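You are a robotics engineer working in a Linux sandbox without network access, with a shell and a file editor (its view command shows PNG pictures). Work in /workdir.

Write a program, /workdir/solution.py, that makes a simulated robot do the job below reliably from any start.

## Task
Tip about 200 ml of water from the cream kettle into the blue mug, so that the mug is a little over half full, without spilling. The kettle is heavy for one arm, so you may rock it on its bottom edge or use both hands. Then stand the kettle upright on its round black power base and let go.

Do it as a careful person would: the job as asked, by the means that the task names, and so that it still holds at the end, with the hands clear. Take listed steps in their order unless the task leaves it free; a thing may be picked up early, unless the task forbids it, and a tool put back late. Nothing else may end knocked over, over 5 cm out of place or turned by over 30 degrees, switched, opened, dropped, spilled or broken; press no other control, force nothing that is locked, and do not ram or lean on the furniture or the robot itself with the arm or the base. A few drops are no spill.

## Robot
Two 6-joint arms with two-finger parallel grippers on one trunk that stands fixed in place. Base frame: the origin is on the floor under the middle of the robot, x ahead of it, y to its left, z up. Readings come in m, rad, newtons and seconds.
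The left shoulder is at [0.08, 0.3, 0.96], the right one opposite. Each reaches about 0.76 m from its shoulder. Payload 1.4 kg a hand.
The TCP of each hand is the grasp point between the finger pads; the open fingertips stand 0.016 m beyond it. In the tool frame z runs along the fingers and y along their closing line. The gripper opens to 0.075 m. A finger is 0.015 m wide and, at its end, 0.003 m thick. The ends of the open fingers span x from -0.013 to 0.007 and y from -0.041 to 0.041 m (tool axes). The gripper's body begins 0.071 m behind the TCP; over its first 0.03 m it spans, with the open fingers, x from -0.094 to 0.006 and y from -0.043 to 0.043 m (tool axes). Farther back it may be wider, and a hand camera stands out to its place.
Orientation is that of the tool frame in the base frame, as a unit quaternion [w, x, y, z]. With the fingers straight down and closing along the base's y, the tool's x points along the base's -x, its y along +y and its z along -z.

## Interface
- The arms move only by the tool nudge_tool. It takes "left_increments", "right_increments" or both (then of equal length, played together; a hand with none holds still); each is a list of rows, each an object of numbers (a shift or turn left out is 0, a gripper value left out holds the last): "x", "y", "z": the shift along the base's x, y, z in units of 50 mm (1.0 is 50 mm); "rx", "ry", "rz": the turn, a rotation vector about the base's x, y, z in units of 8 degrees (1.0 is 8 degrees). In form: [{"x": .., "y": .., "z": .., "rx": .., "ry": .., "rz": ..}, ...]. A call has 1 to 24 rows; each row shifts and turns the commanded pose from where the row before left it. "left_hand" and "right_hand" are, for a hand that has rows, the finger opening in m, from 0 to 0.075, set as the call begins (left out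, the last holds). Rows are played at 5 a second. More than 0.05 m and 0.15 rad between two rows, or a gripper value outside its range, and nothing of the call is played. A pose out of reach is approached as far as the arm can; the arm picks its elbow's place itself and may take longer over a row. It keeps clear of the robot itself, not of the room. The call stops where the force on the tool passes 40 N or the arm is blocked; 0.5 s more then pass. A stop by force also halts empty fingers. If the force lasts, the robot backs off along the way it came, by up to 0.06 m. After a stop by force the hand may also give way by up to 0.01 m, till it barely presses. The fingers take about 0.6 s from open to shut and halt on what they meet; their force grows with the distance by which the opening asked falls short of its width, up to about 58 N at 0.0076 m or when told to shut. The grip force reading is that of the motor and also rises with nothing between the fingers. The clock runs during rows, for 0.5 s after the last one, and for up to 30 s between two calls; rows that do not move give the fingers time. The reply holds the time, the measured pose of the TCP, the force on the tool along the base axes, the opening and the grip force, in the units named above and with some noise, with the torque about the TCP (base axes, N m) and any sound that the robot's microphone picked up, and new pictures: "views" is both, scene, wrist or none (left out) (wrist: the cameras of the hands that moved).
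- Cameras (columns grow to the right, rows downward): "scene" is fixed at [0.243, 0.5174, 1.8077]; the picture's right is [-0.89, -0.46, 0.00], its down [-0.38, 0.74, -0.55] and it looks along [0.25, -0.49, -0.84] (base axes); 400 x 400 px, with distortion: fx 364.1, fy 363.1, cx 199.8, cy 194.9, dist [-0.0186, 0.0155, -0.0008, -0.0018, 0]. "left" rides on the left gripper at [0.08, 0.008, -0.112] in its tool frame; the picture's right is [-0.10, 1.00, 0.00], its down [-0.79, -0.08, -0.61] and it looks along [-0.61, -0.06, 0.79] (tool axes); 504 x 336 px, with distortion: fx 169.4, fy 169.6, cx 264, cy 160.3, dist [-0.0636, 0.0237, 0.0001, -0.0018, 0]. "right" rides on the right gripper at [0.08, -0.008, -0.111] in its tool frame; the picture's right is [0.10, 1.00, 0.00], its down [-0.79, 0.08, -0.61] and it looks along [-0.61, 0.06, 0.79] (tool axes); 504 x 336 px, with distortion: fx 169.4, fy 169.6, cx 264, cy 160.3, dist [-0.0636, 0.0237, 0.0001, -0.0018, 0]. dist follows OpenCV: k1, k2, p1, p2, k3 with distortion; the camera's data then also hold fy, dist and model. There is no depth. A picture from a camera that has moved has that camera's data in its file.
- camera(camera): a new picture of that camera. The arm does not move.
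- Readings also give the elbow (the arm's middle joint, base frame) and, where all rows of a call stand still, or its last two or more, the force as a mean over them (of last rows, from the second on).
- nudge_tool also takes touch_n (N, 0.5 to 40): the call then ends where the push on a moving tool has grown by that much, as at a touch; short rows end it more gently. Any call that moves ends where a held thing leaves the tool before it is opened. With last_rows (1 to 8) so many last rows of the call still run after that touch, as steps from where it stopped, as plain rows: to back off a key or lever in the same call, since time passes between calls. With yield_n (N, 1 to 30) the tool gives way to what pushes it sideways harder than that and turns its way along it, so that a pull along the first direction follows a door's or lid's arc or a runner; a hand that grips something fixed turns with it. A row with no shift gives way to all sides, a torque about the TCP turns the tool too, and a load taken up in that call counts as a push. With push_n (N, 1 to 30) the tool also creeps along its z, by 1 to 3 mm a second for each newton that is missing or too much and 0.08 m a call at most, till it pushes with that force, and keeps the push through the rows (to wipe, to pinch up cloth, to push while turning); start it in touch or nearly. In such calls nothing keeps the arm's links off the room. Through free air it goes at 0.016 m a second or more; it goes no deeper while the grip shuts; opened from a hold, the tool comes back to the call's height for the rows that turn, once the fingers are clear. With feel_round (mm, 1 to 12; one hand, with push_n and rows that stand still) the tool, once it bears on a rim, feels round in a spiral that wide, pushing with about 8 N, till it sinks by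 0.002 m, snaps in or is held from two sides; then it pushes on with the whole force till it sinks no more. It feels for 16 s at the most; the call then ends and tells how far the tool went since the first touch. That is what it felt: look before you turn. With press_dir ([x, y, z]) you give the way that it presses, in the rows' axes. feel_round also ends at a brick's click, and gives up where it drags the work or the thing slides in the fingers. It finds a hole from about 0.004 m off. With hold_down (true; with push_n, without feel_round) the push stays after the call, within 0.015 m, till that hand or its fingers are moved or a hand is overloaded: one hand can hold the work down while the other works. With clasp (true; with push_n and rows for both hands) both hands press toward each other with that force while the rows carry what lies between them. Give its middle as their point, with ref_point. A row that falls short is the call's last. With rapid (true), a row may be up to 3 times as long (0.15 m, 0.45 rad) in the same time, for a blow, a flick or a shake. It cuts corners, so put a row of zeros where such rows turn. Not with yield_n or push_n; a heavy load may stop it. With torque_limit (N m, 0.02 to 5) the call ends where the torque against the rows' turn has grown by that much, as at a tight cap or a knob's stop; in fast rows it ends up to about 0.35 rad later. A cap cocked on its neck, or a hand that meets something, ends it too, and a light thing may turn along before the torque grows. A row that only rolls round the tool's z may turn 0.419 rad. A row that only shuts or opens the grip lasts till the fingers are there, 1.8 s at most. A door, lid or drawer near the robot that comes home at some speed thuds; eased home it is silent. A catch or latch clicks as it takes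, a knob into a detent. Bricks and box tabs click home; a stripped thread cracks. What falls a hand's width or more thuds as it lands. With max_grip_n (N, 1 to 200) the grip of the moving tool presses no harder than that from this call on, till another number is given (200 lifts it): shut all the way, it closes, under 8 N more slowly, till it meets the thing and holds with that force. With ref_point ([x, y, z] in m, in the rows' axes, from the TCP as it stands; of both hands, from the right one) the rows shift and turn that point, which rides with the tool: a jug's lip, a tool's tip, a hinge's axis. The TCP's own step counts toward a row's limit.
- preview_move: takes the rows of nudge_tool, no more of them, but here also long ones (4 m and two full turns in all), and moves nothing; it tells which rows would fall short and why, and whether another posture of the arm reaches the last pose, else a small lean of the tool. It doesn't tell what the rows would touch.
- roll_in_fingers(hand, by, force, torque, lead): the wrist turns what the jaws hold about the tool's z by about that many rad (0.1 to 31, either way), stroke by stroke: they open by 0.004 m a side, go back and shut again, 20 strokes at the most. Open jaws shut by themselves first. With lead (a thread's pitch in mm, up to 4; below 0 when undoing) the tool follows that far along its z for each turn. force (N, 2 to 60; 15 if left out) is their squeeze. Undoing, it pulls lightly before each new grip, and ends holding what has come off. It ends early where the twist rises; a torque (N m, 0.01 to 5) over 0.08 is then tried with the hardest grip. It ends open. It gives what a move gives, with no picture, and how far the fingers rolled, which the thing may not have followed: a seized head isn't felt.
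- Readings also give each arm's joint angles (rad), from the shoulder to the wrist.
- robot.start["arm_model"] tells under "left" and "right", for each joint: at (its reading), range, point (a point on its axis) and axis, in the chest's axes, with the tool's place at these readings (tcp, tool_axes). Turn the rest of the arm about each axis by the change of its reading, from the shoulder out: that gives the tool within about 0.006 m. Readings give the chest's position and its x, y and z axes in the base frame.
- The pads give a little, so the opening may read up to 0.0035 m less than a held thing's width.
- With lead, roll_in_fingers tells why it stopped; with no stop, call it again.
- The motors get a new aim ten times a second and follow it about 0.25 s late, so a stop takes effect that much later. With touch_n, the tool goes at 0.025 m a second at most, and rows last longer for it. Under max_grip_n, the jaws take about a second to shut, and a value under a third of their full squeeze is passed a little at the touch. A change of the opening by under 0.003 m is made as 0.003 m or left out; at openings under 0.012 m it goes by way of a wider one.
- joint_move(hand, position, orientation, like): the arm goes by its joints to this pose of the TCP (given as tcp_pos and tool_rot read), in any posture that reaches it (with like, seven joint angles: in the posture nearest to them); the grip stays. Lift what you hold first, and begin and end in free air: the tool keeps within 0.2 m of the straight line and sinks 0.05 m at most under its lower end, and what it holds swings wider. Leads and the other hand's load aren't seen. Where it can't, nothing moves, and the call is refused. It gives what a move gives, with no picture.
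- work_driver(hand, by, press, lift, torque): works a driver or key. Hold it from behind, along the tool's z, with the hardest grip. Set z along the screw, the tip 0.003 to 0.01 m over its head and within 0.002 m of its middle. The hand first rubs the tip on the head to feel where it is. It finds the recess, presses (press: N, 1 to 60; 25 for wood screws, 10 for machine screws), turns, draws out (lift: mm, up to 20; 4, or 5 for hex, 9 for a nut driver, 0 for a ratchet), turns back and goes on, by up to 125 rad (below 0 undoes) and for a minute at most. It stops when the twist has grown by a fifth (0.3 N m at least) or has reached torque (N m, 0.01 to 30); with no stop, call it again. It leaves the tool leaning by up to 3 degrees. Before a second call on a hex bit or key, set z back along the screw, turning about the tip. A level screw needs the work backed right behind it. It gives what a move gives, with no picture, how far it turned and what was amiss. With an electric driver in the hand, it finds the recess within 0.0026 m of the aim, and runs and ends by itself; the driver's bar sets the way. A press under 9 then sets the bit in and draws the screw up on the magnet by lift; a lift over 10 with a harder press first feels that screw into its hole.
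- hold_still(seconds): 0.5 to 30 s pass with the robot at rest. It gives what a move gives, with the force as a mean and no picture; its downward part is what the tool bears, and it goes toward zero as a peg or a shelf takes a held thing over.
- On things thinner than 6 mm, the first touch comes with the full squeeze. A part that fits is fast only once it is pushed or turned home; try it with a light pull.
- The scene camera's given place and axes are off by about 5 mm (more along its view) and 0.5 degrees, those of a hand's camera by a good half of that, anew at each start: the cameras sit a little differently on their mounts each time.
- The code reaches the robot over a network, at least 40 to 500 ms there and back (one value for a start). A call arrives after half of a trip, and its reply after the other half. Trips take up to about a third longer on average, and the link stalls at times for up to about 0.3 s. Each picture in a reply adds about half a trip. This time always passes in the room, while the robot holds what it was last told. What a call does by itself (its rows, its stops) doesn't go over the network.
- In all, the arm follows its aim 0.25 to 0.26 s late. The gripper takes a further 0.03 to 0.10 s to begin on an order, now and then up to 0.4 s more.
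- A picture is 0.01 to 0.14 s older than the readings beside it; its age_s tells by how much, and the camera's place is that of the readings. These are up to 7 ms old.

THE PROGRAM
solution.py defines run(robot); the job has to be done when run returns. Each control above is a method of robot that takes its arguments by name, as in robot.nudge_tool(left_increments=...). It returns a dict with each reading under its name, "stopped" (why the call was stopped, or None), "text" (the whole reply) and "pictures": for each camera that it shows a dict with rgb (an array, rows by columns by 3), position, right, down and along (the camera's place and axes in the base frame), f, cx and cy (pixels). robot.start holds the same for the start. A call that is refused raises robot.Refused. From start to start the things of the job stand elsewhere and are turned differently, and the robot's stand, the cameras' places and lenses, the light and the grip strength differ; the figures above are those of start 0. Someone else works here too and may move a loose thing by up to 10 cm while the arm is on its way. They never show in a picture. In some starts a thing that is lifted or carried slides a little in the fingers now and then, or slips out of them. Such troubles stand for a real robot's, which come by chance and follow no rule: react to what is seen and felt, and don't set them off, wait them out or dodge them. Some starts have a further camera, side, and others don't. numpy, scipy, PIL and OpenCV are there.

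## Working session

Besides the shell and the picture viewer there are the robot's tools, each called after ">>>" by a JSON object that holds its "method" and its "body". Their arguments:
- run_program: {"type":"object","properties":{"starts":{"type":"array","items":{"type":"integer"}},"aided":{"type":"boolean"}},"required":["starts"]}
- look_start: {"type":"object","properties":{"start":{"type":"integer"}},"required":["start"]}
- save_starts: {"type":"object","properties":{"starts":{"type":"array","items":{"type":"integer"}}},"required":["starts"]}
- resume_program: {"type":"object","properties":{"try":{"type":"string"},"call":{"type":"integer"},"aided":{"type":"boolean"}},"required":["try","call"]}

Start 0 reads:
clock: 0.0
left_tcp_pos: [0.3971, 0.3, 0.8857]
left_tool_rot: [0.0, 0.004, 1.0, 0.004]
left_force: [-0.1, 0.3, 0.3]
left_moment: [0.0, 0.0, 0.02]
left_grip_width: 0.075
left_gripper_force: 0.1
left_joint angles: [0.003, 0.466, 0.0, 1.627, 1.049, 1.578, -0.005]
left_elbow: [0.1989, 0.2991, 1.196]
right_tcp_pos: [0.3939, -0.303, 0.8846]
right_tool_rot: [-0.007, 0.0, 1.0, -0.003]
right_force: [-0.5, 0.6, -0.2]
right_moment: [-0.02, -0.02, 0.01]
right_grip_width: 0.075
right_gripper_force: 0.0
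right_joint angles: [-0.005, 0.468, 0.0, 1.63, 1.058, 1.578, -0.005]
right_elbow: [0.1989, -0.3009, 1.1961]
chest position: [0.0001, -0.0001, 0.9601]
chest axes: [[1.0, 0.0, 0.0], [0.0, 1.0, 0.0], [0.0, 0.0, 1.0]]
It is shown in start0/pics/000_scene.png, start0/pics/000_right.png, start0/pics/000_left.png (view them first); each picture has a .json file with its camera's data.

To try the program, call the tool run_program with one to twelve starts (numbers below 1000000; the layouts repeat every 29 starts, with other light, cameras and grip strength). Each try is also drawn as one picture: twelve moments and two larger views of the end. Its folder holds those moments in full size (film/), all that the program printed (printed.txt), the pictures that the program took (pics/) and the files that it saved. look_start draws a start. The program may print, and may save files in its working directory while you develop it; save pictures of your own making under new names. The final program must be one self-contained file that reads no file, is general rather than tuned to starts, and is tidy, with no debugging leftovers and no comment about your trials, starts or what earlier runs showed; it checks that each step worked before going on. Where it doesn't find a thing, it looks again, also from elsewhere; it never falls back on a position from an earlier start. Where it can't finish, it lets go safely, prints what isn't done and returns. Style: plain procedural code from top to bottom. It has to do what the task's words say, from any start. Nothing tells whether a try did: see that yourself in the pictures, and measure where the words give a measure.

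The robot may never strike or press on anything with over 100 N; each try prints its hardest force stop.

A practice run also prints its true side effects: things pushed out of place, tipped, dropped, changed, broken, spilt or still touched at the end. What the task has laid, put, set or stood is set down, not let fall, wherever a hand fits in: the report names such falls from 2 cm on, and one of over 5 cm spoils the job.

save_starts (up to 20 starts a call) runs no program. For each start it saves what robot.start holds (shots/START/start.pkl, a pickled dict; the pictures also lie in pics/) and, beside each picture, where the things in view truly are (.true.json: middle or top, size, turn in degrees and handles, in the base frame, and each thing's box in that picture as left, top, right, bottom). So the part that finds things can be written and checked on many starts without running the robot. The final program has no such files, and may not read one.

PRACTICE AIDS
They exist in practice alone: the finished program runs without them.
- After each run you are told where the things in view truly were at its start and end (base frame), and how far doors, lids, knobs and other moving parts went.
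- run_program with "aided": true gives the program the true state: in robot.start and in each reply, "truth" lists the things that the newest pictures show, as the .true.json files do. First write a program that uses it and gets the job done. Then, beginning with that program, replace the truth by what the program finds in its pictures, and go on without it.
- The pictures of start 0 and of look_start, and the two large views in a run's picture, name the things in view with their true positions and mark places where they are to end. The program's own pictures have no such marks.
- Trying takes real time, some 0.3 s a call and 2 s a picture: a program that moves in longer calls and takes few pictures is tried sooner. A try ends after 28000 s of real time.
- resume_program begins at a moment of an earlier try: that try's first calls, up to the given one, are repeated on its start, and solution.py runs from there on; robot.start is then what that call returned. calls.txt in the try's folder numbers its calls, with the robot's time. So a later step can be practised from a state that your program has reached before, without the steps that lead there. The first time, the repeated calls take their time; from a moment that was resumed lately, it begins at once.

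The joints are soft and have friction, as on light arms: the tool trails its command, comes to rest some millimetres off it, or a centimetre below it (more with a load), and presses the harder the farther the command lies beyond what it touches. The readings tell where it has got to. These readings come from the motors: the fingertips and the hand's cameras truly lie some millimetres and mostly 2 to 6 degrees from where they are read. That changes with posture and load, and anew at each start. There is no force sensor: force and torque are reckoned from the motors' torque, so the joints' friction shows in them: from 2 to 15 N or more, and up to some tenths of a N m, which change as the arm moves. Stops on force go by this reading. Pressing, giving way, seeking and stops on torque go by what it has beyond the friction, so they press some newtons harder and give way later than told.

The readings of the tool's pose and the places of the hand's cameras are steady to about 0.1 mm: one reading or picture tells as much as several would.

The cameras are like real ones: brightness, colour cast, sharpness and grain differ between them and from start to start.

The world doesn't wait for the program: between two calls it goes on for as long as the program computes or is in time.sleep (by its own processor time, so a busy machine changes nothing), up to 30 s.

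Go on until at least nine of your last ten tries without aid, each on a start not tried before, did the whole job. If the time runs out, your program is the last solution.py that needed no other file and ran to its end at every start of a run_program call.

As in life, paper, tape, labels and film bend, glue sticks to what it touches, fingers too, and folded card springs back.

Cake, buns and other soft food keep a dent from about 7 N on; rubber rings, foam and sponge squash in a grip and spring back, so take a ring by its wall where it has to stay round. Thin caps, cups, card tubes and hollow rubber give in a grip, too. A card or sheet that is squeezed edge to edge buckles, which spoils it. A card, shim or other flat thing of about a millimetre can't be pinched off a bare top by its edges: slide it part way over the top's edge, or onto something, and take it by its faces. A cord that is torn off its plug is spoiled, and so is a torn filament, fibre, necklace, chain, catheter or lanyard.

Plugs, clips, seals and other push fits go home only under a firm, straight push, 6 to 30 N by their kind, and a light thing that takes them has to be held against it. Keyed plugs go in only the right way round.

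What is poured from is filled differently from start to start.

```bash
cd /workdir; ls -laR . | head -50; cat start0/pics/*.json; nproc; python3 -c "import sys; print(sys.version)"; pip list 2>/dev/null
```

```text
.:
total 16
drwxr-xr-x  4 agent agent 4096 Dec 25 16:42 .
drwxr-xr-x 22 root  root  4096 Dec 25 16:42 ..
drwxr-xr-x  2 agent agent 4096 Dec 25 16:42 pics
drwxr-xr-x  3 agent agent 4096 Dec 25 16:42 start0

./pics:
total 8
drwxr-xr-x 2 agent agent 4096 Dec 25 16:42 .
drwxr-xr-x 4 agent agent 4096 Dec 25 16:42 ..

./start0:
total 12
drwxr-xr-x 3 agent agent 4096 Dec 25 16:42 .
drwxr-xr-x 4 agent agent 4096 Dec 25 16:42 ..
drwxr-xr-x 2 agent agent 4096 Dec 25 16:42 pics

./start0/pics:
total 720
drwxr-xr-x 2 agent agent   4096 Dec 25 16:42 .
drwxr-xr-x 3 agent agent   4096 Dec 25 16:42 ..
-rw-r--r-- 1 agent agent    276 Jan  1  1970 000_left.json
-rw-r--r-- 1 agent agent 216045 Jan  1  1970 000_left.png
-rw-r--r-- 1 agent agent    279 Jan  1  1970 000_right.json
-rw-r--r-- 1 agent agent 237099 Jan  1  1970 000_right.png
-rw-r--r-- 1 agent agent    278 Jan  1  1970 000_scene.json
-rw-r--r-- 1 agent agent 261633 Jan  1  1970 000_scene.png
{"position": [0.3177, 0.3082, 0.9967], "right": [0.1069, 0.9943, 0.0078], "down": [0.787, -0.0895, 0.6106], "along": [0.6077, -0.0591, -0.792], "f": 169.4, "cx": 264.0, "cy": 160.3, "fy": 169.6, "dist": [-0.0636, 0.0237, 0.0001, -0.0018, 0], "model": "radial", "age_s": 0.033}{"position": [0.3155, -0.3097, 0.9972], "right": [-0.0979, 0.9952, -0.0038], "down": [0.7956, 0.0805, 0.6005], "along": [0.5978, 0.0557, -0.7997], "f": 169.4, "cx": 264.0, "cy": 160.3, "fy": 169.6, "dist": [-0.0636, 0.0237, 0.0001, -0.0018, 0], "model": "radial", "age_s": 0.034}{"position": [0.243, 0.5174, 1.8077], "right": [-0.8876, -0.4607, 0.0], "down": [-0.3849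, 0.7414, -0.5497], "along": [0.2533, -0.4879, -0.8354], "f": 364.1, "cx": 199.8, "cy": 194.9, "fy": 363.1, "dist": [-0.0186, 0.0155, -0.0008, -0.0018, 0], "model": "radial", "age_s": 0.117}2
3.13.15 (main, Aug  5 2026, 12:25:43) [GCC 15.3.0]
```

View /workdir/start0/pics/000_scene.png

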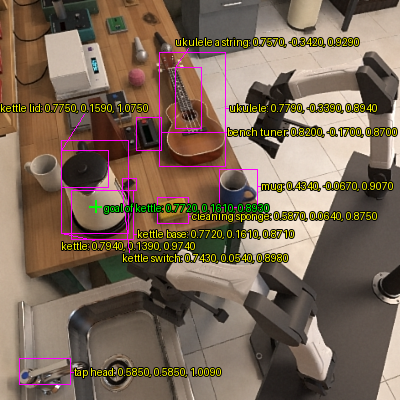

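View /workdir/start0/pics/000_right.png

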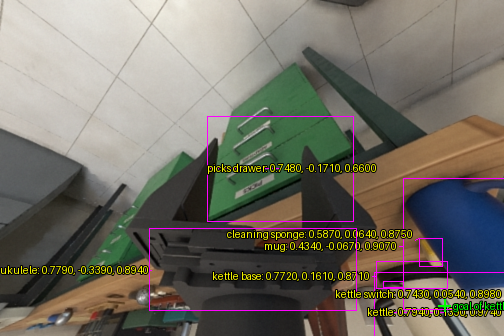

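View /workdir/start0/pics/000_left.png

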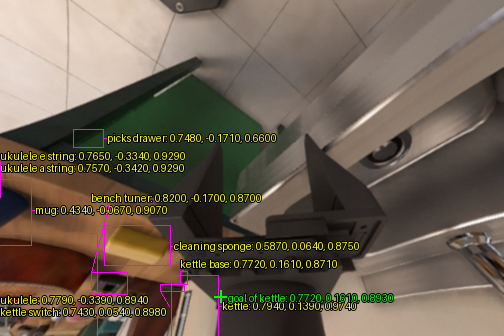

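>>> {"method": "save_starts", "body": {"starts": [0,1,2,3,4,5,6,7,8,9,10,11,12,13,14,15,16,17,18,19]}}

```text
shots/0: start.pkl, pics/000_scene.true.json, pics/000_right.true.json, pics/000_left.true.json
shots/1: start.pkl, pics/000_scene.true.json, pics/000_right.true.json, pics/000_left.true.json, pics/000_side.true.json
shots/2: start.pkl, pics/000_scene.true.json, pics/000_right.true.json, pics/000_left.true.json, pics/000_side.true.json
shots/3: start.pkl, pics/000_scene.true.json, pics/000_right.true.json, pics/000_left.true.json
shots/4: start.pkl, pics/000_scene.true.json, pics/000_right.true.json, pics/000_left.true.json, pics/000_side.true.json
shots/5: start.pkl, pics/000_scene.true.json, pics/000_right.true.json, pics/000_left.true.json, pics/000_side.true.json
shots/6: start.pkl, pics/000_scene.true.json, pics/000_right.true.json, pics/000_left.true.json
shots/7: start.pkl, pics/000_scene.true.json, pics/000_right.true.json, pics/000_left.true.json, pics/000_side.true.json
shots/8: start.pkl, pics/000_scene.true.json, pics/000_right.true.json, pics/000_left.true.json, pics/000_side.true.json
shots/9: start.pkl, pics/000_scene.true.json, pics/000_right.true.json, pics/000_left.true.json, pics/000_side.true.json
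shots/10: start.pkl, pics/000_scene.true.json, pics/000_right.true.json, pics/000_left.true.json, pics/000_side.true.json
shots/11: start.pkl, pics/000_scene.true.json, pics/000_right.true.json, pics/000_left.true.json
shots/12: start.pkl, pics/000_scene.true.json, pics/000_right.true.json, pics/000_left.true.json, pics/000_side.true.json
shots/13: start.pkl, pics/000_scene.true.json, pics/000_right.true.json, pics/000_left.true.json, pics/000_side.true.json
shots/14: start.pkl, pics/000_scene.true.json, pics/000_right.true.json, pics/000_left.true.json, pics/000_side.true.json
shots/15: start.pkl, pics/000_scene.true.json, pics/000_right.true.json, pics/000_left.true.json, pics/000_side.true.json
shots/16: start.pkl, pics/000_scene.true.json, pics/000_right.true.json, pics/000_left.true.json, pics/000_side.true.json
shots/17: start.pkl, pics/000_scene.true.json, pics/000_right.true.json, pics/000_left.true.json, pics/000_side.true.json
shots/18: start.pkl, pics/000_scene.true.json, pics/000_right.true.json, pics/000_left.true.json, pics/000_side.true.json
shots/19: start.pkl, pics/000_scene.true.json, pics/000_right.true.json, pics/000_left.true.json, pics/000_side.true.json
```

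```bash
cd /workdir; ls -R shots | head -40; ls pics | head; python3 -c "
import numpy, scipy, PIL, cv2; print(numpy.__version__, scipy.__version__, PIL.__version__, cv2.__version__)
try:
    import matplotlib; print('mpl')
except Exception as e: print(e)
try:
    import mujoco; print('mj')
except Exception as e: print(e)
"; free -g
```

```text
shots:
0
1
10
11
12
13
14
15
16
17
18
19
2
3
4
5
6
7
8
9

shots/0:
pics
start.pkl

shots/0/pics:
000_left.json
000_left.png
000_left.true.json
000_right.json
000_right.png
000_right.true.json
000_scene.json
000_scene.png
000_scene.true.json

shots/1:
pics
start.pkl
2.3.5 1.16.1 12.3.0 4.12.0
No module named 'matplotlib'
mj
               total        used        free      shared  buff/cache   available
Mem:               3           0           3           0           0           3
Swap:              0           0           0
```

>>> {"method": "save_starts", "body": {"starts": [20,21,22,23,24,25,26,27,28,29,30,31,32,33,34,35,36,37,38,39]}}

```text
shots/20: start.pkl, pics/000_scene.true.json, pics/000_right.true.json, pics/000_left.true.json, pics/000_side.true.json
shots/21: start.pkl, pics/000_scene.true.json, pics/000_right.true.json, pics/000_left.true.json, pics/000_side.true.json
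shots/22: start.pkl, pics/000_scene.true.json, pics/000_right.true.json, pics/000_left.true.json, pics/000_side.true.json
shots/23: start.pkl, pics/000_scene.true.json, pics/000_right.true.json, pics/000_left.true.json, pics/000_side.true.json
shots/24: start.pkl, pics/000_scene.true.json, pics/000_right.true.json, pics/000_left.true.json, pics/000_side.true.json
shots/25: start.pkl, pics/000_scene.true.json, pics/000_right.true.json, pics/000_left.true.json, pics/000_side.true.json
shots/26: start.pkl, pics/000_scene.true.json, pics/000_right.true.json, pics/000_left.true.json, pics/000_side.true.json
shots/27: start.pkl, pics/000_scene.true.json, pics/000_right.true.json, pics/000_left.true.json, pics/000_side.true.json
shots/28: start.pkl, pics/000_scene.true.json, pics/000_right.true.json, pics/000_left.true.json, pics/000_side.true.json
shots/29: start.pkl, pics/000_scene.true.json, pics/000_right.true.json, pics/000_left.true.json, pics/000_side.true.json
shots/30: start.pkl, pics/000_scene.true.json, pics/000_right.true.json, pics/000_left.true.json, pics/000_side.true.json
shots/31: start.pkl, pics/000_scene.true.json, pics/000_right.true.json, pics/000_left.true.json, pics/000_side.true.json
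shots/32: start.pkl, pics/000_scene.true.json, pics/000_right.true.json, pics/000_left.true.json, pics/000_side.true.json
shots/33: start.pkl, pics/000_scene.true.json, pics/000_right.true.json, pics/000_left.true.json, pics/000_side.true.json
shots/34: start.pkl, pics/000_scene.true.json, pics/000_right.true.json, pics/000_left.true.json, pics/000_side.true.json
shots/35: start.pkl, pics/000_scene.true.json, pics/000_right.true.json, pics/000_left.true.json
shots/36: start.pkl, pics/000_scene.true.json, pics/000_right.true.json, pics/000_left.true.json, pics/000_side.true.json
shots/37: start.pkl, pics/000_scene.true.json, pics/000_right.true.json, pics/000_left.true.json, pics/000_side.true.json
shots/38: start.pkl, pics/000_scene.true.json, pics/000_right.true.json, pics/000_left.true.json
shots/39: start.pkl, pics/000_scene.true.json, pics/000_right.true.json, pics/000_left.true.json, pics/000_side.true.json
```

```bash
cd /workdir; cat shots/0/pics/000_scene.true.json; echo; python3 -c "
import pickle
d=pickle.load(open('shots/1/start.pkl','rb'))
for k,v in d.items():
    if k=='pictures':
        for c,p in v.items(): print(c,{a:(b.shape if hasattr(b,'shape') and a=='rgb' else b) for a,b in p.items()})
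    else: print(k,':',v)
"
```

```text
{"time_s": 0.0, "things": [{"name": "kettle", "centre": [0.794, 0.139, 0.974], "size": [0.219, 0.156, 0.196], "yaw": -45.0, "tilt": 0, "foot_top_z": [0.876, 1.072], "handles": [[0.861, 0.073, 0.989]], "box": [61, 140, 128, 233]}, {"name": "mug", "centre": [0.434, -0.067, 0.907], "size": [0.116, 0.078, 0.095], "yaw": -178.0, "tilt": 0, "foot_top_z": [0.86, 0.955], "handles": [[0.38, -0.069, 0.915]], "box": [219, 169, 257, 207]}, {"name": "kettle base", "centre": [0.772, 0.161, 0.871], "size": [0.179, 0.179, 0.023], "yaw": -45.0, "tilt": 0, "foot_top_z": [0.86, 0.883], "box": [71, 190, 133, 239]}, {"name": "cleaning sponge", "centre": [0.587, 0.064, 0.875], "corners": [[0.54, 0.053, 0.882], [0.576, 0.017, 0.882], [0.633, 0.074, 0.878], [0.597, 0.11, 0.878]], "top_z": 0.89, "box": [157, 197, 188, 223]}, {"name": "ukulele", "centre": [0.779, -0.339, 0.894], "size": [0.19, 0.541, 0.068], "yaw": -137.0, "tilt": 0, "foot_top_z": [0.86, 0.928], "box": [159, 52, 225, 166]}, {"name": "tap head", "centre": [0.585, 0.585, 1.009], "handles": [[0.554, 0.554, 1.018]], "moves": "turns", "axis": [0.0, 0.0, 1.0], "pivot": [0.6, 0.6, 0.986], "now": 0.0, "shut_open": [0.0, 85.0], "box": [19, 358, 70, 384]}, {"name": "ukulele a string", "centre": [0.757, -0.342, 0.929], "handles": [[0.697, -0.279, 0.93]], "moves": "slides", "axis": [0.0, 0.0, -1.0], "now": -0.0, "shut_open": [0.0, 0.003], "box": [175, 67, 201, 128]}, {"name": "ukulele e string", "centre": [0.765, -0.334, 0.929], "handles": [[0.706, -0.271, 0.93]], "moves": "slides", "axis": [0.0, 0.0, -1.0], "now": -0.0, "shut_open": [0.0, 0.003]}, {"name": "kettle switch", "centre": [0.743, 0.054, 0.898], "handles": [[0.742, 0.049, 0.902]], "moves": "turns", "axis": [0.97, -0.26, 0.0], "pivot": [0.753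, 0.091, 0.898], "now": 0.0, "shut_open": [0.0, 14.0], "box": [122, 178, 136, 190]}, {"name": "picks drawer", "centre": [0.748, -0.171, 0.66], "handles": [[0.601, -0.318, 0.68]], "moves": "slides", "axis": [-0.71, -0.71, 0.0], "now": 0.0, "shut_open": [0.0, 0.35]}, {"name": "kettle lid", "centre": [0.775, 0.159, 1.075], "handles": [[0.763, 0.17, 1.098]], "moves": "turns", "axis": [0.71, 0.71, 0.0], "pivot": [0.816, 0.118, 1.075], "now": -0.0, "shut_open": [0.0, 82.0], "box": [61, 150, 108, 187]}, {"name": "bench tuner", "centre": [0.82, -0.17, 0.87], "size": [0.13, 0.06, 0.02], "yaw": -45.0, "tilt": 0, "foot_top_z": [0.86, 0.88], "box": [136, 117, 161, 150]}]}
stopped : None
text : clock: 0.0
left_tcp_pos: [0.3063, 0.3025, 0.882]
left_tool_rot: [-0.002, -0.001, 1.0, 0.003]
left_force: [-0.1, 0.1, -0.3]
left_moment: [0.03, 0.01, -0.04]
left_grip_width: 0.0751
left_gripper_force: 0.1
left_joint angles: [-0.005, 0.148, 0.0, 2.065, 0.93, 1.576, -0.003]
left_elbow: [0.119, 0.3, 1.221]
right_tcp_pos: [0.3974, -0.3014, 0.8842]
right_tool_rot: [0.001, 0.0, 1.0, 0.002]
right_force: [-0.6, -0.5, -0.4]
right_moment: [-0.02, 0.01, -0.01]
right_grip_width: 0.0751
right_gripper_force: 0.1
right_joint angles: [-0.005, 0.466, 0.0, 1.63, 1.042, 1.567, -0.005]
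right_elbow: [0.199, -0.3009, 1.1962]
chest position: [-0.0001, -0.0001, 0.9601]
chest axes: [[1.0, 0.0, 0.0], [0.0, 1.0, 0.0], [0.0, 0.0, 1.0]]
clock : 0.0
left_tcp_pos : [0.3063, 0.3025, 0.882]
left_tool_rot : [-0.002, -0.001, 1.0, 0.003]
left_force : [-0.1, 0.1, -0.3]
left_moment : [0.03, 0.01, -0.04]
left_grip_width : 0.0751
left_gripper_force : 0.1
left_joint angles : [-0.005, 0.148, 0.0, 2.065, 0.93, 1.576, -0.003]
left_elbow : [0.119, 0.3, 1.221]
right_tcp_pos : [0.3974, -0.3014, 0.8842]
right_tool_rot : [0.001, 0.0, 1.0, 0.002]
right_force : [-0.6, -0.5, -0.4]
right_moment : [-0.02, 0.01, -0.01]
right_grip_width : 0.0751
right_gripper_force : 0.1
right_joint angles : [-0.005, 0.466, 0.0, 1.63, 1.042, 1.567, -0.005]
right_elbow : [0.199, -0.3009, 1.1962]
chest position : [-0.0001, -0.0001, 0.9601]
chest axes : [[1.0, 0.0, 0.0], [0.0, 1.0, 0.0], [0.0, 0.0, 1.0]]
scene {'position': array([ 0.3902, -0.1571,  1.9816]), 'right': array([ 0.7346, -0.6785,  0.    ]), 'down': array([-0.6664, -0.7216, -0.1877]), 'along': array([ 0.1273,  0.1379, -0.9822]), 'f': 408.8, 'cx': 199.8, 'cy': 194.9, 'fy': 407.7, 'dist': array([-0.0186,  0.0155, -0.0008, -0.0018,  0.    ]), 'model': 'radial', 'age_s': 0.066, 'rgb': (400, 400, 3)}
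right {'position': array([ 0.3169, -0.3094,  0.9955]), 'right': array([-0.096 ,  0.9953,  0.0028]), 'down': array([0.7859, 0.074 , 0.6139]), 'along': array([ 0.6108,  0.0611, -0.7894]), 'f': 169.4, 'cx': 264.0, 'cy': 160.3, 'fy': 169.6, 'dist': array([-0.0636,  0.0237,  0.0001, -0.0018,  0.    ]), 'model': 'radial', 'age_s': 0.03, 'rgb': (336, 504, 3)}
left {'position': array([0.2261, 0.3091, 0.9932]), 'right': array([0.0973, 0.9952, 0.0058]), 'down': array([ 0.7893, -0.0808,  0.6086]), 'along': array([ 0.6062, -0.0547, -0.7935]), 'f': 169.4, 'cx': 264.0, 'cy': 160.3, 'fy': 169.6, 'dist': array([-0.0636,  0.0237,  0.0001, -0.0018,  0.    ]), 'model': 'radial', 'age_s': 0.039, 'rgb': (336, 504, 3)}
side {'position': array([ 1.2364, -0.4212,  1.3316]), 'right': array([0.5374, 0.8434, 0.    ]), 'down': array([ 0.2917, -0.1859, -0.9383]), 'along': array([-0.7913,  0.5042, -0.3459]), 'f': 461.1, 'cx': 308.0, 'cy': 192.0, 'age_s': 0.104, 'rgb': (384, 616, 3)}
arm_model : {'left': {'at': [-0.00506, 0.14923, 0.0, 2.06525, 0.93061, 1.57673, -0.00332], 'range': [[-2.58309, 3.01942], [-1.53589, 2.05949], [0.0, 0.0], [0.03491, 3.05433], [-1.53589, 1.53589], [0.03491, 3.10669], [-2.05949, 2.05949]], 'point': [[0.06, 0.3, -0.0409], [0.08, 0.3001, 0.0], [0.08, 0.3001, 0.0], [0.1192, 0.3003, 0.2611], [0.3512, 0.3015, 0.162], [0.3905, 0.3017, 0.0879], [0.3508, 0.3017, 0.0527]], 'axis': [[0.0, 0.0, -1.0], [-0.0051, 1.0, 0.0], [0.0, 0.0, 0.0], [-0.0051, 1.0, 0.0], [-0.0051, 1.0, 0.0], [1.0, 0.0051, -0.0035], [0.0036, -0.006, 1.0]], 'slides': [False, False, False, False, False, False, False], 'tcp': [0.3064, 0.3024, -0.0781], 'tool_axes': [[-1.0, -0.0019, 0.0035], [-0.0018, 1.0, 0.006], [-0.0036, 0.006, -1.0]]}, 'right': {'at': [-0.00454, 0.4667, 0.0, 1.63014, 1.04266, 1.568, -0.00454], 'range':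 [[-2.58309, 3.01942], [-1.53589, 2.05949], [0.0, 0.0], [0.03491, 3.05433], [-1.53589, 1.53589], [0.03491, 3.10669], [-2.05949, 2.05949]], 'point': [[0.06, -0.3, -0.0409], [0.08, -0.3001, 0.0], [0.08, -0.3001, 0.0], [0.1988, -0.3006, 0.2358], [0.4408, -0.3017, 0.1646], [0.4805, -0.3019, 0.0907], [0.441, -0.3016, 0.0553]], 'axis': [[0.0, 0.0, 1.0], [0.0046, 1.0, 0.0], [0.0, 0.0, 0.0], [0.0046, 1.0, 0.0], [0.0046, 1.0, 0.0], [-1.0, 0.0046, -0.0021], [0.0021, 0.0027, -1.0]], 'slides': [False, False, False, False, False, False, False], 'tcp': [0.3973, -0.3013, -0.0758], 'tool_axes': [[-1.0, 0.0, -0.0021], [0.0, 1.0, 0.0027], [0.0021, 0.0027, -1.0]]}}
```

```bash
cd /workdir; mkdir -p dev view; cat > dev/tab.py <<'E'
import pickle, json, glob, numpy as np
for s in range(40):
    d=pickle.load(open(f'shots/{s}/start.pkl','rb'))
    T={}
    for f in glob.glob(f'shots/{s}/pics/*.true.json'):
        for t in json.load(open(f))['things']: T[t['name']]=t
    k=T.get('kettle');m=T.get('mug');b=T.get('kettle base');sw=T.get('kettle switch');l=T.get('kettle lid')
    print(s,'K',k['centre'],k['size'],k['yaw'],k['foot_top_z'],'B',b and (b['centre'],b['yaw']),'M',m['centre'],m['size'],m['yaw'],m['foot_top_z'], 'side' in d['pictures'])
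    print('     L',d['left_tcp_pos'],'R',d['right_tcp_pos'],d['chest position'], 'sc',d['pictures']['scene']['position'],d['pictures']['scene']['f'],[n for n in T if 'kettle' not in n and n!='mug'])
E
python3 dev/tab.py
cat > dev/mont.py <<'E'
import sys, cv2, numpy as np, os
def mont(files,cols,out,scale=1,labels=None):
    ims=[cv2.imread(f) if isinstance(f,str) else f for f in files]
    ims=[cv2.resize(i,None,fx=scale,fy=scale,interpolation=cv2.INTER_CUBIC) for i in ims]
    h=max(i.shape[0] for i in ims);w=max(i.shape[1] for i in ims)
    rows=(len(ims)+cols-1)//cols
    M=np.zeros((rows*h,cols*w,3),np.uint8)
    for n,i in enumerate(ims):
        if labels is not None: cv2.putText(i,str(labels[n]),(4,16),0,0.55,(0,255,255),2)
        M[n//cols*h:n//cols*h+i.shape[0],n%cols*w:n%cols*w+i.shape[1]]=i
    cv2.imwrite(out,M)
E
cd /workdir; python3 -c "
import sys; sys.path.insert(0,'dev')
from mont import mont
for k in range(3):
    r=range(k*12,k*12+12)
    mont([f'shots/{s}/pics/000_scene.png' for s in r],4,f'view/sc{k}.png',1,list(r))
"
```

```text
0 K [0.794, 0.139, 0.974] [0.219, 0.156, 0.196] -45.0 [0.876, 1.072] B ([0.772, 0.161, 0.871], -45.0) M [0.434, -0.067, 0.907] [0.116, 0.078, 0.095] -178.0 [0.86, 0.955] False
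     L [0.3971, 0.3, 0.8857] R [0.3939, -0.303, 0.8846] [0.0001, -0.0001, 0.9601] sc [0.243  0.5174 1.8077] 364.1 ['cleaning sponge', 'ukulele', 'tap head', 'ukulele a string', 'ukulele e string', 'picks drawer', 'bench tuner']
1 K [0.794, 0.068, 0.974] [0.219, 0.156, 0.196] -45.0 [0.876, 1.072] B ([0.772, 0.091, 0.871], -45.0) M [0.438, -0.121, 0.907] [0.116, 0.078, 0.095] 21.0 [0.86, 0.955] True
     L [0.3063, 0.3025, 0.882] R [0.3974, -0.3014, 0.8842] [-0.0001, -0.0001, 0.9601] sc [ 0.3902 -0.1571  1.9816] 408.8 ['ukulele', 'cleaning sponge', 'plug', 'tap head', 'ukulele a string', 'ukulele e string', 'ukulele c string', 'ukulele g string', 'picks drawer', 'bench tuner']
2 K [0.794, 0.068, 0.974] [0.219, 0.156, 0.196] -45.0 [0.876, 1.072] B ([0.772, 0.091, 0.871], -45.0) M [0.451, -0.103, 0.907] [0.116, 0.078, 0.095] 45.0 [0.86, 0.955] True
     L [0.3087, 0.2995, 0.8853] R [0.399, -0.2985, 0.8844] [-0.0001, 0.0002, 0.96] sc [ 0.3002 -0.1546  1.9581] 430.0 ['ukulele', 'cleaning sponge', 'plug', 'tap head', 'ukulele a string', 'ukulele e string', 'ukulele c string', 'ukulele g string', 'picks drawer', 'bench tuner']
3 K [0.794, 0.068, 0.974] [0.219, 0.156, 0.196] -45.0 [0.876, 1.072] B ([0.772, 0.091, 0.871], -45.0) M [0.413, -0.136, 0.907] [0.116, 0.078, 0.095] 41.0 [0.86, 0.955] False
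     L [0.3063, 0.2976, 0.8852] R [0.3976, -0.3027, 0.8846] [-0.0001, 0.0002, 0.9598] sc [0.15   0.2209 1.9367] 415.5 ['ukulele', 'cleaning sponge', 'plug', 'ukulele a string', 'ukulele e string', 'ukulele c string', 'ukulele g string', 'picks drawer', 'bench tuner']
4 K [0.794, 0.068, 0.974] [0.219, 0.156, 0.196] -45.0 [0.876, 1.072] B ([0.772, 0.091, 0.871], -45.0) M [0.499, -0.091, 0.907] [0.116, 0.078, 0.095] -96.0 [0.86, 0.955] True
     L [0.3027, 0.2995, 0.888] R [0.396, -0.3025, 0.8844] [-0.0, 0.0, 0.96] sc [ 0.445  -0.1108  1.9778] 470.5 ['ukulele', 'cleaning sponge', 'plug', 'tap head', 'ukulele a string', 'ukulele e string', 'ukulele g string', 'picks drawer', 'bench tuner']
5 K [0.794, 0.068, 0.974] [0.219, 0.156, 0.196] -45.0 [0.876, 1.072] B ([0.772, 0.091, 0.871], -45.0) M [0.503, -0.1, 0.907] [0.116, 0.078, 0.095] 101.0 [0.86, 0.955] True
     L [0.3064, 0.3, 0.8861] R [0.3942, -0.3003, 0.8851] [0.0001, -0.0, 0.96] sc [0.0718 0.6404 1.6265] 422.3 ['ukulele', 'cleaning sponge', 'plug', 'tap head', 'ukulele a string', 'ukulele e string', 'ukulele c string', 'ukulele g string', 'picks drawer', 'bench tuner']
6 K [0.76, 0.087, 0.974] [0.219, 0.156, 0.196] -90.0 [0.876, 1.072] B ([0.76, 0.118, 0.871], -90.0) M [0.382, 0.188, 0.907] [0.116, 0.078, 0.095] 48.0 [0.86, 0.955] False
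     L [0.3981, 0.3001, 0.8845] R [0.3056, -0.2988, 0.8844] [-0.0001, -0.0, 0.9601] sc [0.6222 0.7721 2.0168] 480.3 ['ukulele a string', 'ukulele e string', 'ukulele c string', 'ukulele a peg', 'ukulele g string', 'ukulele e peg', 'ukulele g peg', 'cleaning sponge', 'ukulele', 'ukulele c peg', 'foam windscreen', 'bench tuner', 'hand microphone']
7 K [0.794, 0.139, 0.974] [0.219, 0.156, 0.196] -45.0 [0.876, 1.072] B ([0.772, 0.161, 0.871], -45.0) M [0.447, -0.04, 0.907] [0.116, 0.078, 0.095] -128.0 [0.86, 0.955] True
     L [0.3952, 0.3025, 0.8887] R [0.3975, -0.3006, 0.8846] [-0.0001, 0.0001, 0.9599] sc [ 0.5374 -0.082   1.9698] 347.5 ['ukulele', 'cleaning sponge', 'tap head', 'ukulele a string', 'ukulele e string', 'ukulele c string', 'ukulele g string', 'plug', 'picks drawer', 'bench tuner']
8 K [0.794, 0.139, 0.974] [0.219, 0.156, 0.196] -45.0 [0.876, 1.072] B ([0.772, 0.161, 0.871], -45.0) M [0.452, -0.105, 0.907] [0.116, 0.078, 0.095] -144.0 [0.86, 0.955] True
     L [0.3931, 0.2976, 0.892] R [0.3979, -0.303, 0.8845] [0.0001, -0.0, 0.96] sc [0.1916 0.6211 1.7053] 378.6 ['ukulele', 'cleaning sponge', 'tap head', 'ukulele e string', 'plug', 'picks drawer', 'bench tuner']
9 K [0.794, 0.068, 0.974] [0.219, 0.156, 0.196] -45.0 [0.876, 1.072] B ([0.772, 0.091, 0.871], -45.0) M [0.527, -0.162, 0.907] [0.116, 0.078, 0.095] -30.0 [0.86, 0.955] True
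     L [0.3067, 0.3, 0.8849] R [0.3939, -0.3015, 0.8844] [0.0, 0.0001, 0.9598] sc [0.3472 0.5769 1.8064] 419.8 ['ukulele', 'cleaning sponge', 'plug', 'tap head', 'ukulele a string', 'ukulele c string', 'ukulele g string', 'picks drawer', 'bench tuner']
10 K [0.76, -0.013, 0.974] [0.219, 0.156, 0.196] -90.0 [0.876, 1.072] B ([0.76, 0.018, 0.871], -90.0) M [0.448, 0.079, 0.907] [0.116, 0.078, 0.095] -61.0 [0.86, 0.955] True
     L [0.3969, 0.3029, 0.8858] R [0.498, -0.2999, 0.8856] [0.0001, 0.0001, 0.9599] sc [ 0.108  -0.0288  2.2075] 535.2 ['bench tuner power key', 'bench tuner', 'ukulele g string', 'ukulele c string', 'ukulele e string', 'ukulele a string', 'ukulele', 'metronome tempo knob', 'metronome run knob', 'metronome rod', 'metronome', 'parts scale tare key', 'foam windscreen']
11 K [0.81, 0.087, 0.974] [0.219, 0.156, 0.196] -90.0 [0.876, 1.072] B ([0.81, 0.118, 0.871], -90.0) M [0.41, 0.196, 0.907] [0.116, 0.078, 0.095] -120.0 [0.86, 0.955] False
     L [0.4966, 0.2996, 0.885] R [0.3029, -0.2982, 0.8841] [-0.0001, 0.0, 0.96] sc [0.7884 0.5585 1.7172] 339.3 ['ukulele a string', 'cleaning sponge', 'ukulele a peg', 'ukulele e string', 'ukulele c string', 'ukulele g string', 'ukulele e peg', 'ukulele', 'foam windscreen', 'bench tuner', 'hand microphone']
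12 K [0.794, 0.068, 0.974] [0.219, 0.156, 0.196] -45.0 [0.876, 1.072] B ([0.772, 0.091, 0.871], -45.0) M [0.549, -0.146, 0.907] [0.116, 0.078, 0.095] -36.0 [0.86, 0.955] True
     L [0.3057, 0.3022, 0.8851] R [0.3968, -0.2986, 0.8845] [0.0002, -0.0001, 0.96] sc [0.2596 0.28   1.9306] 463.9 ['ukulele', 'cleaning sponge', 'plug', 'tap head', 'ukulele a string', 'ukulele e string', 'ukulele c string', 'ukulele g string', 'picks drawer', 'bench tuner']
13 K [0.76, 0.087, 0.974] [0.219, 0.156, 0.196] -90.0 [0.876, 1.072] B ([0.76, 0.118, 0.871], -90.0) M [0.383, 0.16, 0.907] [0.116, 0.078, 0.095] -128.0 [0.86, 0.955] True
     L [0.3981, 0.3018, 0.8851] R [0.3068, -0.3026, 0.8843] [-0.0, -0.0001, 0.9599] sc [ 0.1903 -0.0569  1.8888] 420.2 ['ukulele a string', 'ukulele e string', 'ukulele a peg', 'ukulele c string', 'ukulele g string', 'ukulele e peg', 'ukulele g peg', 'cleaning sponge', 'ukulele c peg', 'ukulele', 'foam windscreen', 'bench tuner power key', 'bench tuner']
14 K [0.76, 0.037, 0.974] [0.219, 0.156, 0.196] -90.0 [0.876, 1.072] B ([0.76, 0.068, 0.871], -90.0) M [0.411, 0.117, 0.907] [0.116, 0.078, 0.095] -51.0 [0.86, 0.955] True
     L [0.3983, 0.3022, 0.8847] R [0.4985, -0.2957, 0.8906] [0.0002, -0.0001, 0.96] sc [ 0.2468 -0.1703  1.8835] 391.5 ['ukulele g string', 'bench tuner power key', 'ukulele c string', 'ukulele e string', 'ukulele a string', 'bench tuner', 'metronome tempo knob', 'ukulele', 'parts scale tare key', 'foam windscreen', 'metronome run knob', 'ukulele g peg', 'metronome rod']
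15 K [0.76, 0.037, 0.974] [0.219, 0.156, 0.196] -90.0 [0.876, 1.072] B ([0.76, 0.068, 0.871], -90.0) M [0.416, 0.097, 0.907] [0.116, 0.078, 0.095] -55.0 [0.86, 0.955] True
     L [0.3981, 0.299, 0.8857] R [0.4967, -0.3, 0.8854] [-0.0, 0.0, 0.9599] sc [0.6529 0.6147 1.6556] 353.7 ['ukulele g string', 'ukulele c string', 'ukulele e string', 'bench tuner', 'metronome tempo knob', 'ukulele', 'foam windscreen', 'metronome run knob', 'metronome rod', 'parts scale', 'metronome', 'cleaning sponge', 'parts scale pan']
16 K [0.794, 0.068, 0.974] [0.219, 0.156, 0.196] -45.0 [0.876, 1.072] B ([0.772, 0.091, 0.871], -45.0) M [0.499, -0.136, 0.907] [0.116, 0.078, 0.095] -122.0 [0.86, 0.955] True
     L [0.3065, 0.3024, 0.8856] R [0.3976, -0.3005, 0.8844] [0.0002, -0.0, 0.9599] sc [0.2436 0.6334 1.7325] 435.3 ['ukulele', 'cleaning sponge', 'plug', 'tap head', 'ukulele a string', 'ukulele e string', 'ukulele c string', 'ukulele g string', 'picks drawer', 'bench tuner']
17 K [0.76, -0.063, 0.974] [0.219, 0.156, 0.196] -90.0 [0.876, 1.072] B ([0.76, -0.032, 0.871], -90.0) M [0.447, -0.028, 0.907] [0.116, 0.078, 0.095] 145.0 [0.86, 0.955] True
     L [0.3085, 0.3, 1.0328] R [0.2362, -0.4633, 1.0346] [-0.0001, 0.0003, 0.96] sc [ 0.7833 -0.4937  2.2751] 535.2 ['ukulele a string', 'ukulele e string', 'ukulele a peg', 'ukulele c string', 'ukulele g string', 'ukulele e peg', 'ukulele g peg', 'ukulele c peg', 'ukulele', 'foam windscreen', 'hand microphone', 'bench tuner power key', 'bench tuner']
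18 K [0.76, 0.037, 0.974] [0.219, 0.156, 0.196] -90.0 [0.876, 1.072] B ([0.76, 0.068, 0.871], -90.0) M [0.397, 0.14, 0.907] [0.116, 0.078, 0.095] 167.0 [0.86, 0.955] True
     L [0.3937, 0.3026, 0.8965] R [0.4989, -0.3021, 0.8916] [0.0, 0.0001, 0.9601] sc [0.7604 0.5027 1.721 ] 361.4 ['ukulele g string', 'bench tuner power key', 'ukulele c string', 'ukulele e string', 'ukulele a string', 'bench tuner', 'metronome tempo knob', 'ukulele', 'foam windscreen', 'metronome run knob', 'metronome rod', 'parts scale', 'metronome']
19 K [0.794, 0.068, 0.974] [0.219, 0.156, 0.196] -45.0 [0.876, 1.072] B ([0.772, 0.091, 0.871], -45.0) M [0.517, -0.146, 0.907] [0.116, 0.078, 0.095] 70.0 [0.86, 0.955] True
     L [0.3056, 0.3014, 0.8845] R [0.3961, -0.3004, 0.8843] [0.0, -0.0001, 0.9601] sc [ 0.2615 -0.1047  1.9488] 438.2 ['ukulele', 'cleaning sponge', 'plug', 'tap head', 'ukulele a string', 'ukulele e string', 'ukulele c string', 'ukulele g string', 'picks drawer', 'bench tuner']
20 K [0.76, -0.013, 0.974] [0.219, 0.156, 0.196] -90.0 [0.876, 1.072] B ([0.76, 0.018, 0.871], -90.0) M [0.427, 0.097, 0.907] [0.116, 0.078, 0.095] -140.0 [0.86, 0.955] True
     L [0.3977, 0.2997, 0.8915] R [0.4994, -0.2991, 0.8913] [-0.0001, 0.0001, 0.9601] sc [0.3092 0.9784 1.7349] 535.2 ['bench tuner power key', 'bench tuner', 'ukulele g string', 'ukulele c string', 'ukulele e string', 'ukulele a string', 'ukulele', 'metronome tempo knob', 'metronome run knob', 'metronome rod', 'metronome', 'parts scale tare key', 'foam windscreen']
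21 K [0.76, -0.063, 0.974] [0.219, 0.156, 0.196] -90.0 [0.876, 1.072] B ([0.76, -0.032, 0.871], -90.0) M [0.422, -0.005, 0.907] [0.116, 0.078, 0.095] 83.0 [0.86, 0.955] True
     L [0.3106, 0.2999, 1.0327] R [0.2372, -0.4621, 1.0341] [0.0001, 0.0001, 0.9599] sc [0.8026 0.5392 1.6993] 406.0 ['ukulele a string', 'ukulele e string', 'ukulele c string', 'ukulele g string', 'ukulele e peg', 'ukulele g peg', 'ukulele', 'foam windscreen', 'hand microphone', 'bench tuner power key', 'bench tuner', 'cleaning sponge']
22 K [0.794, 0.068, 0.974] [0.219, 0.156, 0.196] -45.0 [0.876, 1.072] B ([0.772, 0.091, 0.871], -45.0) M [0.445, -0.14, 0.907] [0.116, 0.078, 0.095] 153.0 [0.86, 0.955] True
     L [0.3042, 0.3005, 0.8882] R [0.3981, -0.2998, 0.8858] [0.0001, 0.0002, 0.9601] sc [ 0.2989 -0.0875  1.9734] 404.3 ['ukulele', 'cleaning sponge', 'plug', 'tap head', 'ukulele a string', 'ukulele e string', 'ukulele c string', 'ukulele g string', 'picks drawer', 'bench tuner']
23 K [0.76, -0.063, 0.974] [0.219, 0.156, 0.196] -90.0 [0.876, 1.072] B ([0.76, -0.032, 0.871], -90.0) M [0.434, -0.008, 0.907] [0.116, 0.078, 0.095] -174.0 [0.86, 0.955] True
     L [0.3061, 0.3003, 1.0335] R [0.2369, -0.4633, 1.0347] [-0.0, -0.0001, 0.9601] sc [ 0.381  -0.0607  2.004 ] 431.7 ['ukulele a string', 'ukulele e string', 'ukulele a peg', 'ukulele c string', 'ukulele g string', 'ukulele e peg', 'ukulele g peg', 'ukulele', 'foam windscreen', 'hand microphone', 'bench tuner power key', 'bench tuner', 'cleaning sponge']
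24 K [0.794, 0.068, 0.974] [0.219, 0.156, 0.196] -45.0 [0.876, 1.072] B ([0.772, 0.091, 0.871], -45.0) M [0.551, -0.118, 0.907] [0.116, 0.078, 0.095] 131.0 [0.86, 0.955] True
     L [0.3067, 0.3022, 0.8846] R [0.3978, -0.2992, 0.8843] [-0.0001, -0.0001, 0.96] sc [ 0.5089 -0.1116  1.9772] 478.2 ['ukulele', 'cleaning sponge', 'plug', 'tap head', 'ukulele a string', 'ukulele e string', 'ukulele c string', 'ukulele g string', 'picks drawer', 'bench tuner']
25 K [0.794, 0.068, 0.974] [0.219, 0.156, 0.196] -45.0 [0.876, 1.072] B ([0.772, 0.091, 0.871], -45.0) M [0.509, -0.102, 0.907] [0.116, 0.078, 0.095] -97.0 [0.86, 0.955] True
     L [0.3071, 0.3005, 0.8867] R [0.3985, -0.3005, 0.8858] [0.0, 0.0001, 0.9601] sc [ 0.5877 -0.2465  1.9361] 370.1 ['ukulele', 'cleaning sponge', 'plug', 'tap head', 'ukulele a string', 'ukulele e string', 'ukulele c string', 'ukulele g string', 'picks drawer', 'bench tuner']
26 K [0.76, 0.037, 0.974] [0.219, 0.156, 0.196] -90.0 [0.876, 1.072] B ([0.76, 0.068, 0.871], -90.0) M [0.44, 0.1, 0.907] [0.116, 0.078, 0.095] -173.0 [0.86, 0.955] True
     L [0.3934, 0.303, 0.8924] R [0.4964, -0.3021, 0.8863] [0.0, 0.0001, 0.9599] sc [0.7401 0.6168 1.6079] 381.5 ['ukulele g string', 'ukulele c string', 'ukulele e string', 'ukulele a string', 'bench tuner', 'metronome tempo knob', 'ukulele', 'foam windscreen', 'metronome run knob', 'metronome rod', 'parts scale', 'metronome', 'cleaning sponge']
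27 K [0.76, -0.063, 0.974] [0.219, 0.156, 0.196] -90.0 [0.876, 1.072] B ([0.76, -0.032, 0.871], -90.0) M [0.4, 0.041, 0.907] [0.116, 0.078, 0.095] 154.0 [0.86, 0.955] True
     L [0.3067, 0.2987, 1.0326] R [0.238, -0.4609, 1.0337] [0.0001, 0.0002, 0.9601] sc [0.8626 0.4113 1.7735] 451.4 ['ukulele a string', 'ukulele e string', 'ukulele a peg', 'ukulele c string', 'ukulele g string', 'ukulele e peg', 'ukulele g peg', 'ukulele c peg', 'ukulele', 'foam windscreen', 'hand microphone', 'bench tuner power key', 'bench tuner']
28 K [0.794, 0.068, 0.974] [0.219, 0.156, 0.196] -45.0 [0.876, 1.072] B ([0.772, 0.091, 0.871], -45.0) M [0.476, -0.163, 0.907] [0.116, 0.078, 0.095] -57.0 [0.86, 0.955] True
     L [0.3059, 0.3024, 0.8858] R [0.3979, -0.2981, 0.8846] [0.0, 0.0, 0.9598] sc [ 1.0415 -0.2592  1.7437] 433.4 ['ukulele', 'cleaning sponge', 'plug', 'tap head', 'ukulele a string', 'ukulele e string', 'ukulele c string', 'ukulele g string', 'picks drawer', 'bench tuner']
29 K [0.794, 0.139, 0.974] [0.219, 0.156, 0.196] -45.0 [0.876, 1.072] B ([0.772, 0.161, 0.871], -45.0) M [0.434, -0.067, 0.907] [0.116, 0.078, 0.095] -178.0 [0.86, 0.955] True
     L [0.3968, 0.3015, 0.8855] R [0.3937, -0.3027, 0.8846] [0.0001, 0.0, 0.9599] sc [0.23   0.521  1.8014] 365.9 ['ukulele', 'cleaning sponge', 'tap head', 'ukulele e string', 'plug', 'picks drawer', 'bench tuner']
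30 K [0.794, 0.068, 0.974] [0.219, 0.156, 0.196] -45.0 [0.876, 1.072] B ([0.772, 0.091, 0.871], -45.0) M [0.438, -0.121, 0.907] [0.116, 0.078, 0.095] 21.0 [0.86, 0.955] True
     L [0.3065, 0.3004, 0.8816] R [0.3975, -0.2993, 0.8841] [0.0, 0.0, 0.96] sc [0.0309 0.5773 1.6775] 403.1 ['ukulele', 'cleaning sponge', 'plug', 'tap head', 'ukulele a string', 'ukulele e string', 'ukulele c string', 'ukulele g string', 'picks drawer', 'bench tuner']
31 K [0.794, 0.068, 0.974] [0.219, 0.156, 0.196] -45.0 [0.876, 1.072] B ([0.772, 0.091, 0.871], -45.0) M [0.451, -0.103, 0.907] [0.116, 0.078, 0.095] 45.0 [0.86, 0.955] True
     L [0.3087, 0.299, 0.8846] R [0.3988, -0.299, 0.8842] [0.0, -0.0001, 0.96] sc [0.2703 0.2831 1.9395] 392.5 ['ukulele', 'cleaning sponge', 'plug', 'tap head', 'ukulele a string', 'ukulele e string', 'ukulele c string', 'ukulele g string', 'picks drawer', 'bench tuner']
32 K [0.794, 0.068, 0.974] [0.219, 0.156, 0.196] -45.0 [0.876, 1.072] B ([0.772, 0.091, 0.871], -45.0) M [0.413, -0.136, 0.907] [0.116, 0.078, 0.095] 41.0 [0.86, 0.955] True
     L [0.3061, 0.3012, 0.8854] R [0.3976, -0.3017, 0.8842] [0.0001, -0.0001, 0.9599] sc [0.2223 0.2973 1.9413] 377.3 ['ukulele', 'cleaning sponge', 'plug', 'tap head', 'ukulele a string', 'ukulele e string', 'ukulele c string', 'ukulele g string', 'picks drawer', 'bench tuner']
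33 K [0.794, 0.068, 0.974] [0.219, 0.156, 0.196] -45.0 [0.876, 1.072] B ([0.772, 0.091, 0.871], -45.0) M [0.499, -0.091, 0.907] [0.116, 0.078, 0.095] -96.0 [0.86, 0.955] True
     L [0.303, 0.2977, 0.8875] R [0.3963, -0.3001, 0.8844] [-0.0002, -0.0, 0.9601] sc [0.4462 0.3354 1.9448] 395.6 ['ukulele', 'cleaning sponge', 'plug', 'tap head', 'ukulele a string', 'ukulele e string', 'ukulele c string', 'ukulele g string', 'picks drawer', 'bench tuner']
34 K [0.794, 0.068, 0.974] [0.219, 0.156, 0.196] -45.0 [0.876, 1.072] B ([0.772, 0.091, 0.871], -45.0) M [0.503, -0.1, 0.907] [0.116, 0.078, 0.095] 101.0 [0.86, 0.955] True
     L [0.3062, 0.2982, 0.8846] R [0.3939, -0.3018, 0.8843] [0.0002, 0.0002, 0.9601] sc [0.3047 0.5967 1.7824] 423.8 ['ukulele', 'cleaning sponge', 'plug', 'tap head', 'ukulele a string', 'ukulele e string', 'ukulele c string', 'ukulele g string', 'picks drawer', 'bench tuner']
35 K [0.76, 0.087, 0.974] [0.219, 0.156, 0.196] -90.0 [0.876, 1.072] B ([0.76, 0.118, 0.871], -90.0) M [0.382, 0.188, 0.907] [0.116, 0.078, 0.095] 48.0 [0.86, 0.955] False
     L [0.3982, 0.298, 0.8852] R [0.3058, -0.3019, 0.8843] [-0.0001, -0.0, 0.9601] sc [0.7537 0.5596 1.6904] 347.6 ['ukulele a string', 'ukulele e string', 'ukulele a peg', 'ukulele c string', 'ukulele g string', 'ukulele e peg', 'cleaning sponge', 'ukulele', 'foam windscreen', 'bench tuner', 'hand microphone', 'metronome tempo knob']
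36 K [0.794, 0.139, 0.974] [0.219, 0.156, 0.196] -45.0 [0.876, 1.072] B ([0.772, 0.161, 0.871], -45.0) M [0.447, -0.04, 0.907] [0.116, 0.078, 0.095] -128.0 [0.86, 0.955] True
     L [0.3958, 0.2987, 0.8884] R [0.3976, -0.298, 0.8843] [-0.0, 0.0002, 0.9601] sc [ 0.5487 -0.072   1.9692] 344.0 ['ukulele', 'cleaning sponge', 'tap head', 'ukulele a string', 'ukulele e string', 'ukulele c string', 'ukulele g string', 'plug', 'picks drawer', 'bench tuner']
37 K [0.794, 0.139, 0.974] [0.219, 0.156, 0.196] -45.0 [0.876, 1.072] B ([0.772, 0.161, 0.871], -45.0) M [0.452, -0.105, 0.907] [0.116, 0.078, 0.095] -144.0 [0.86, 0.955] True
     L [0.3934, 0.3019, 0.8881] R [0.398, -0.2991, 0.8843] [0.0, -0.0001, 0.9601] sc [ 0.4584 -0.0474  1.9727] 351.1 ['ukulele', 'cleaning sponge', 'tap head', 'ukulele a string', 'ukulele e string', 'ukulele c string', 'ukulele g string', 'plug', 'picks drawer', 'bench tuner']
38 K [0.794, 0.068, 0.974] [0.219, 0.156, 0.196] -45.0 [0.876, 1.072] B ([0.772, 0.091, 0.871], -45.0) M [0.527, -0.162, 0.907] [0.116, 0.078, 0.095] -30.0 [0.86, 0.955] False
     L [0.3062, 0.3011, 0.885] R [0.3939, -0.3012, 0.8845] [-0.0001, 0.0001, 0.96] sc [0.3429 0.3511 1.9277] 410.8 ['ukulele', 'cleaning sponge', 'plug', 'ukulele a string', 'ukulele e string', 'ukulele c string', 'ukulele g string', 'picks drawer', 'bench tuner']
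39 K [0.76, -0.013, 0.974] [0.219, 0.156, 0.196] -90.0 [0.876, 1.072] B ([0.76, 0.018, 0.871], -90.0) M [0.448, 0.079, 0.907] [0.116, 0.078, 0.095] -61.0 [0.86, 0.955] True
     L [0.3964, 0.2992, 0.8856] R [0.498, -0.2994, 0.8859] [-0.0, -0.0002, 0.9601] sc [0.3691 0.1052 1.9108] 410.5 ['bench tuner power key', 'bench tuner', 'ukulele g string', 'ukulele c string', 'ukulele e string', 'ukulele a string', 'ukulele', 'metronome tempo knob', 'metronome run knob', 'metronome rod', 'metronome', 'parts scale tare key', 'foam windscreen']
```

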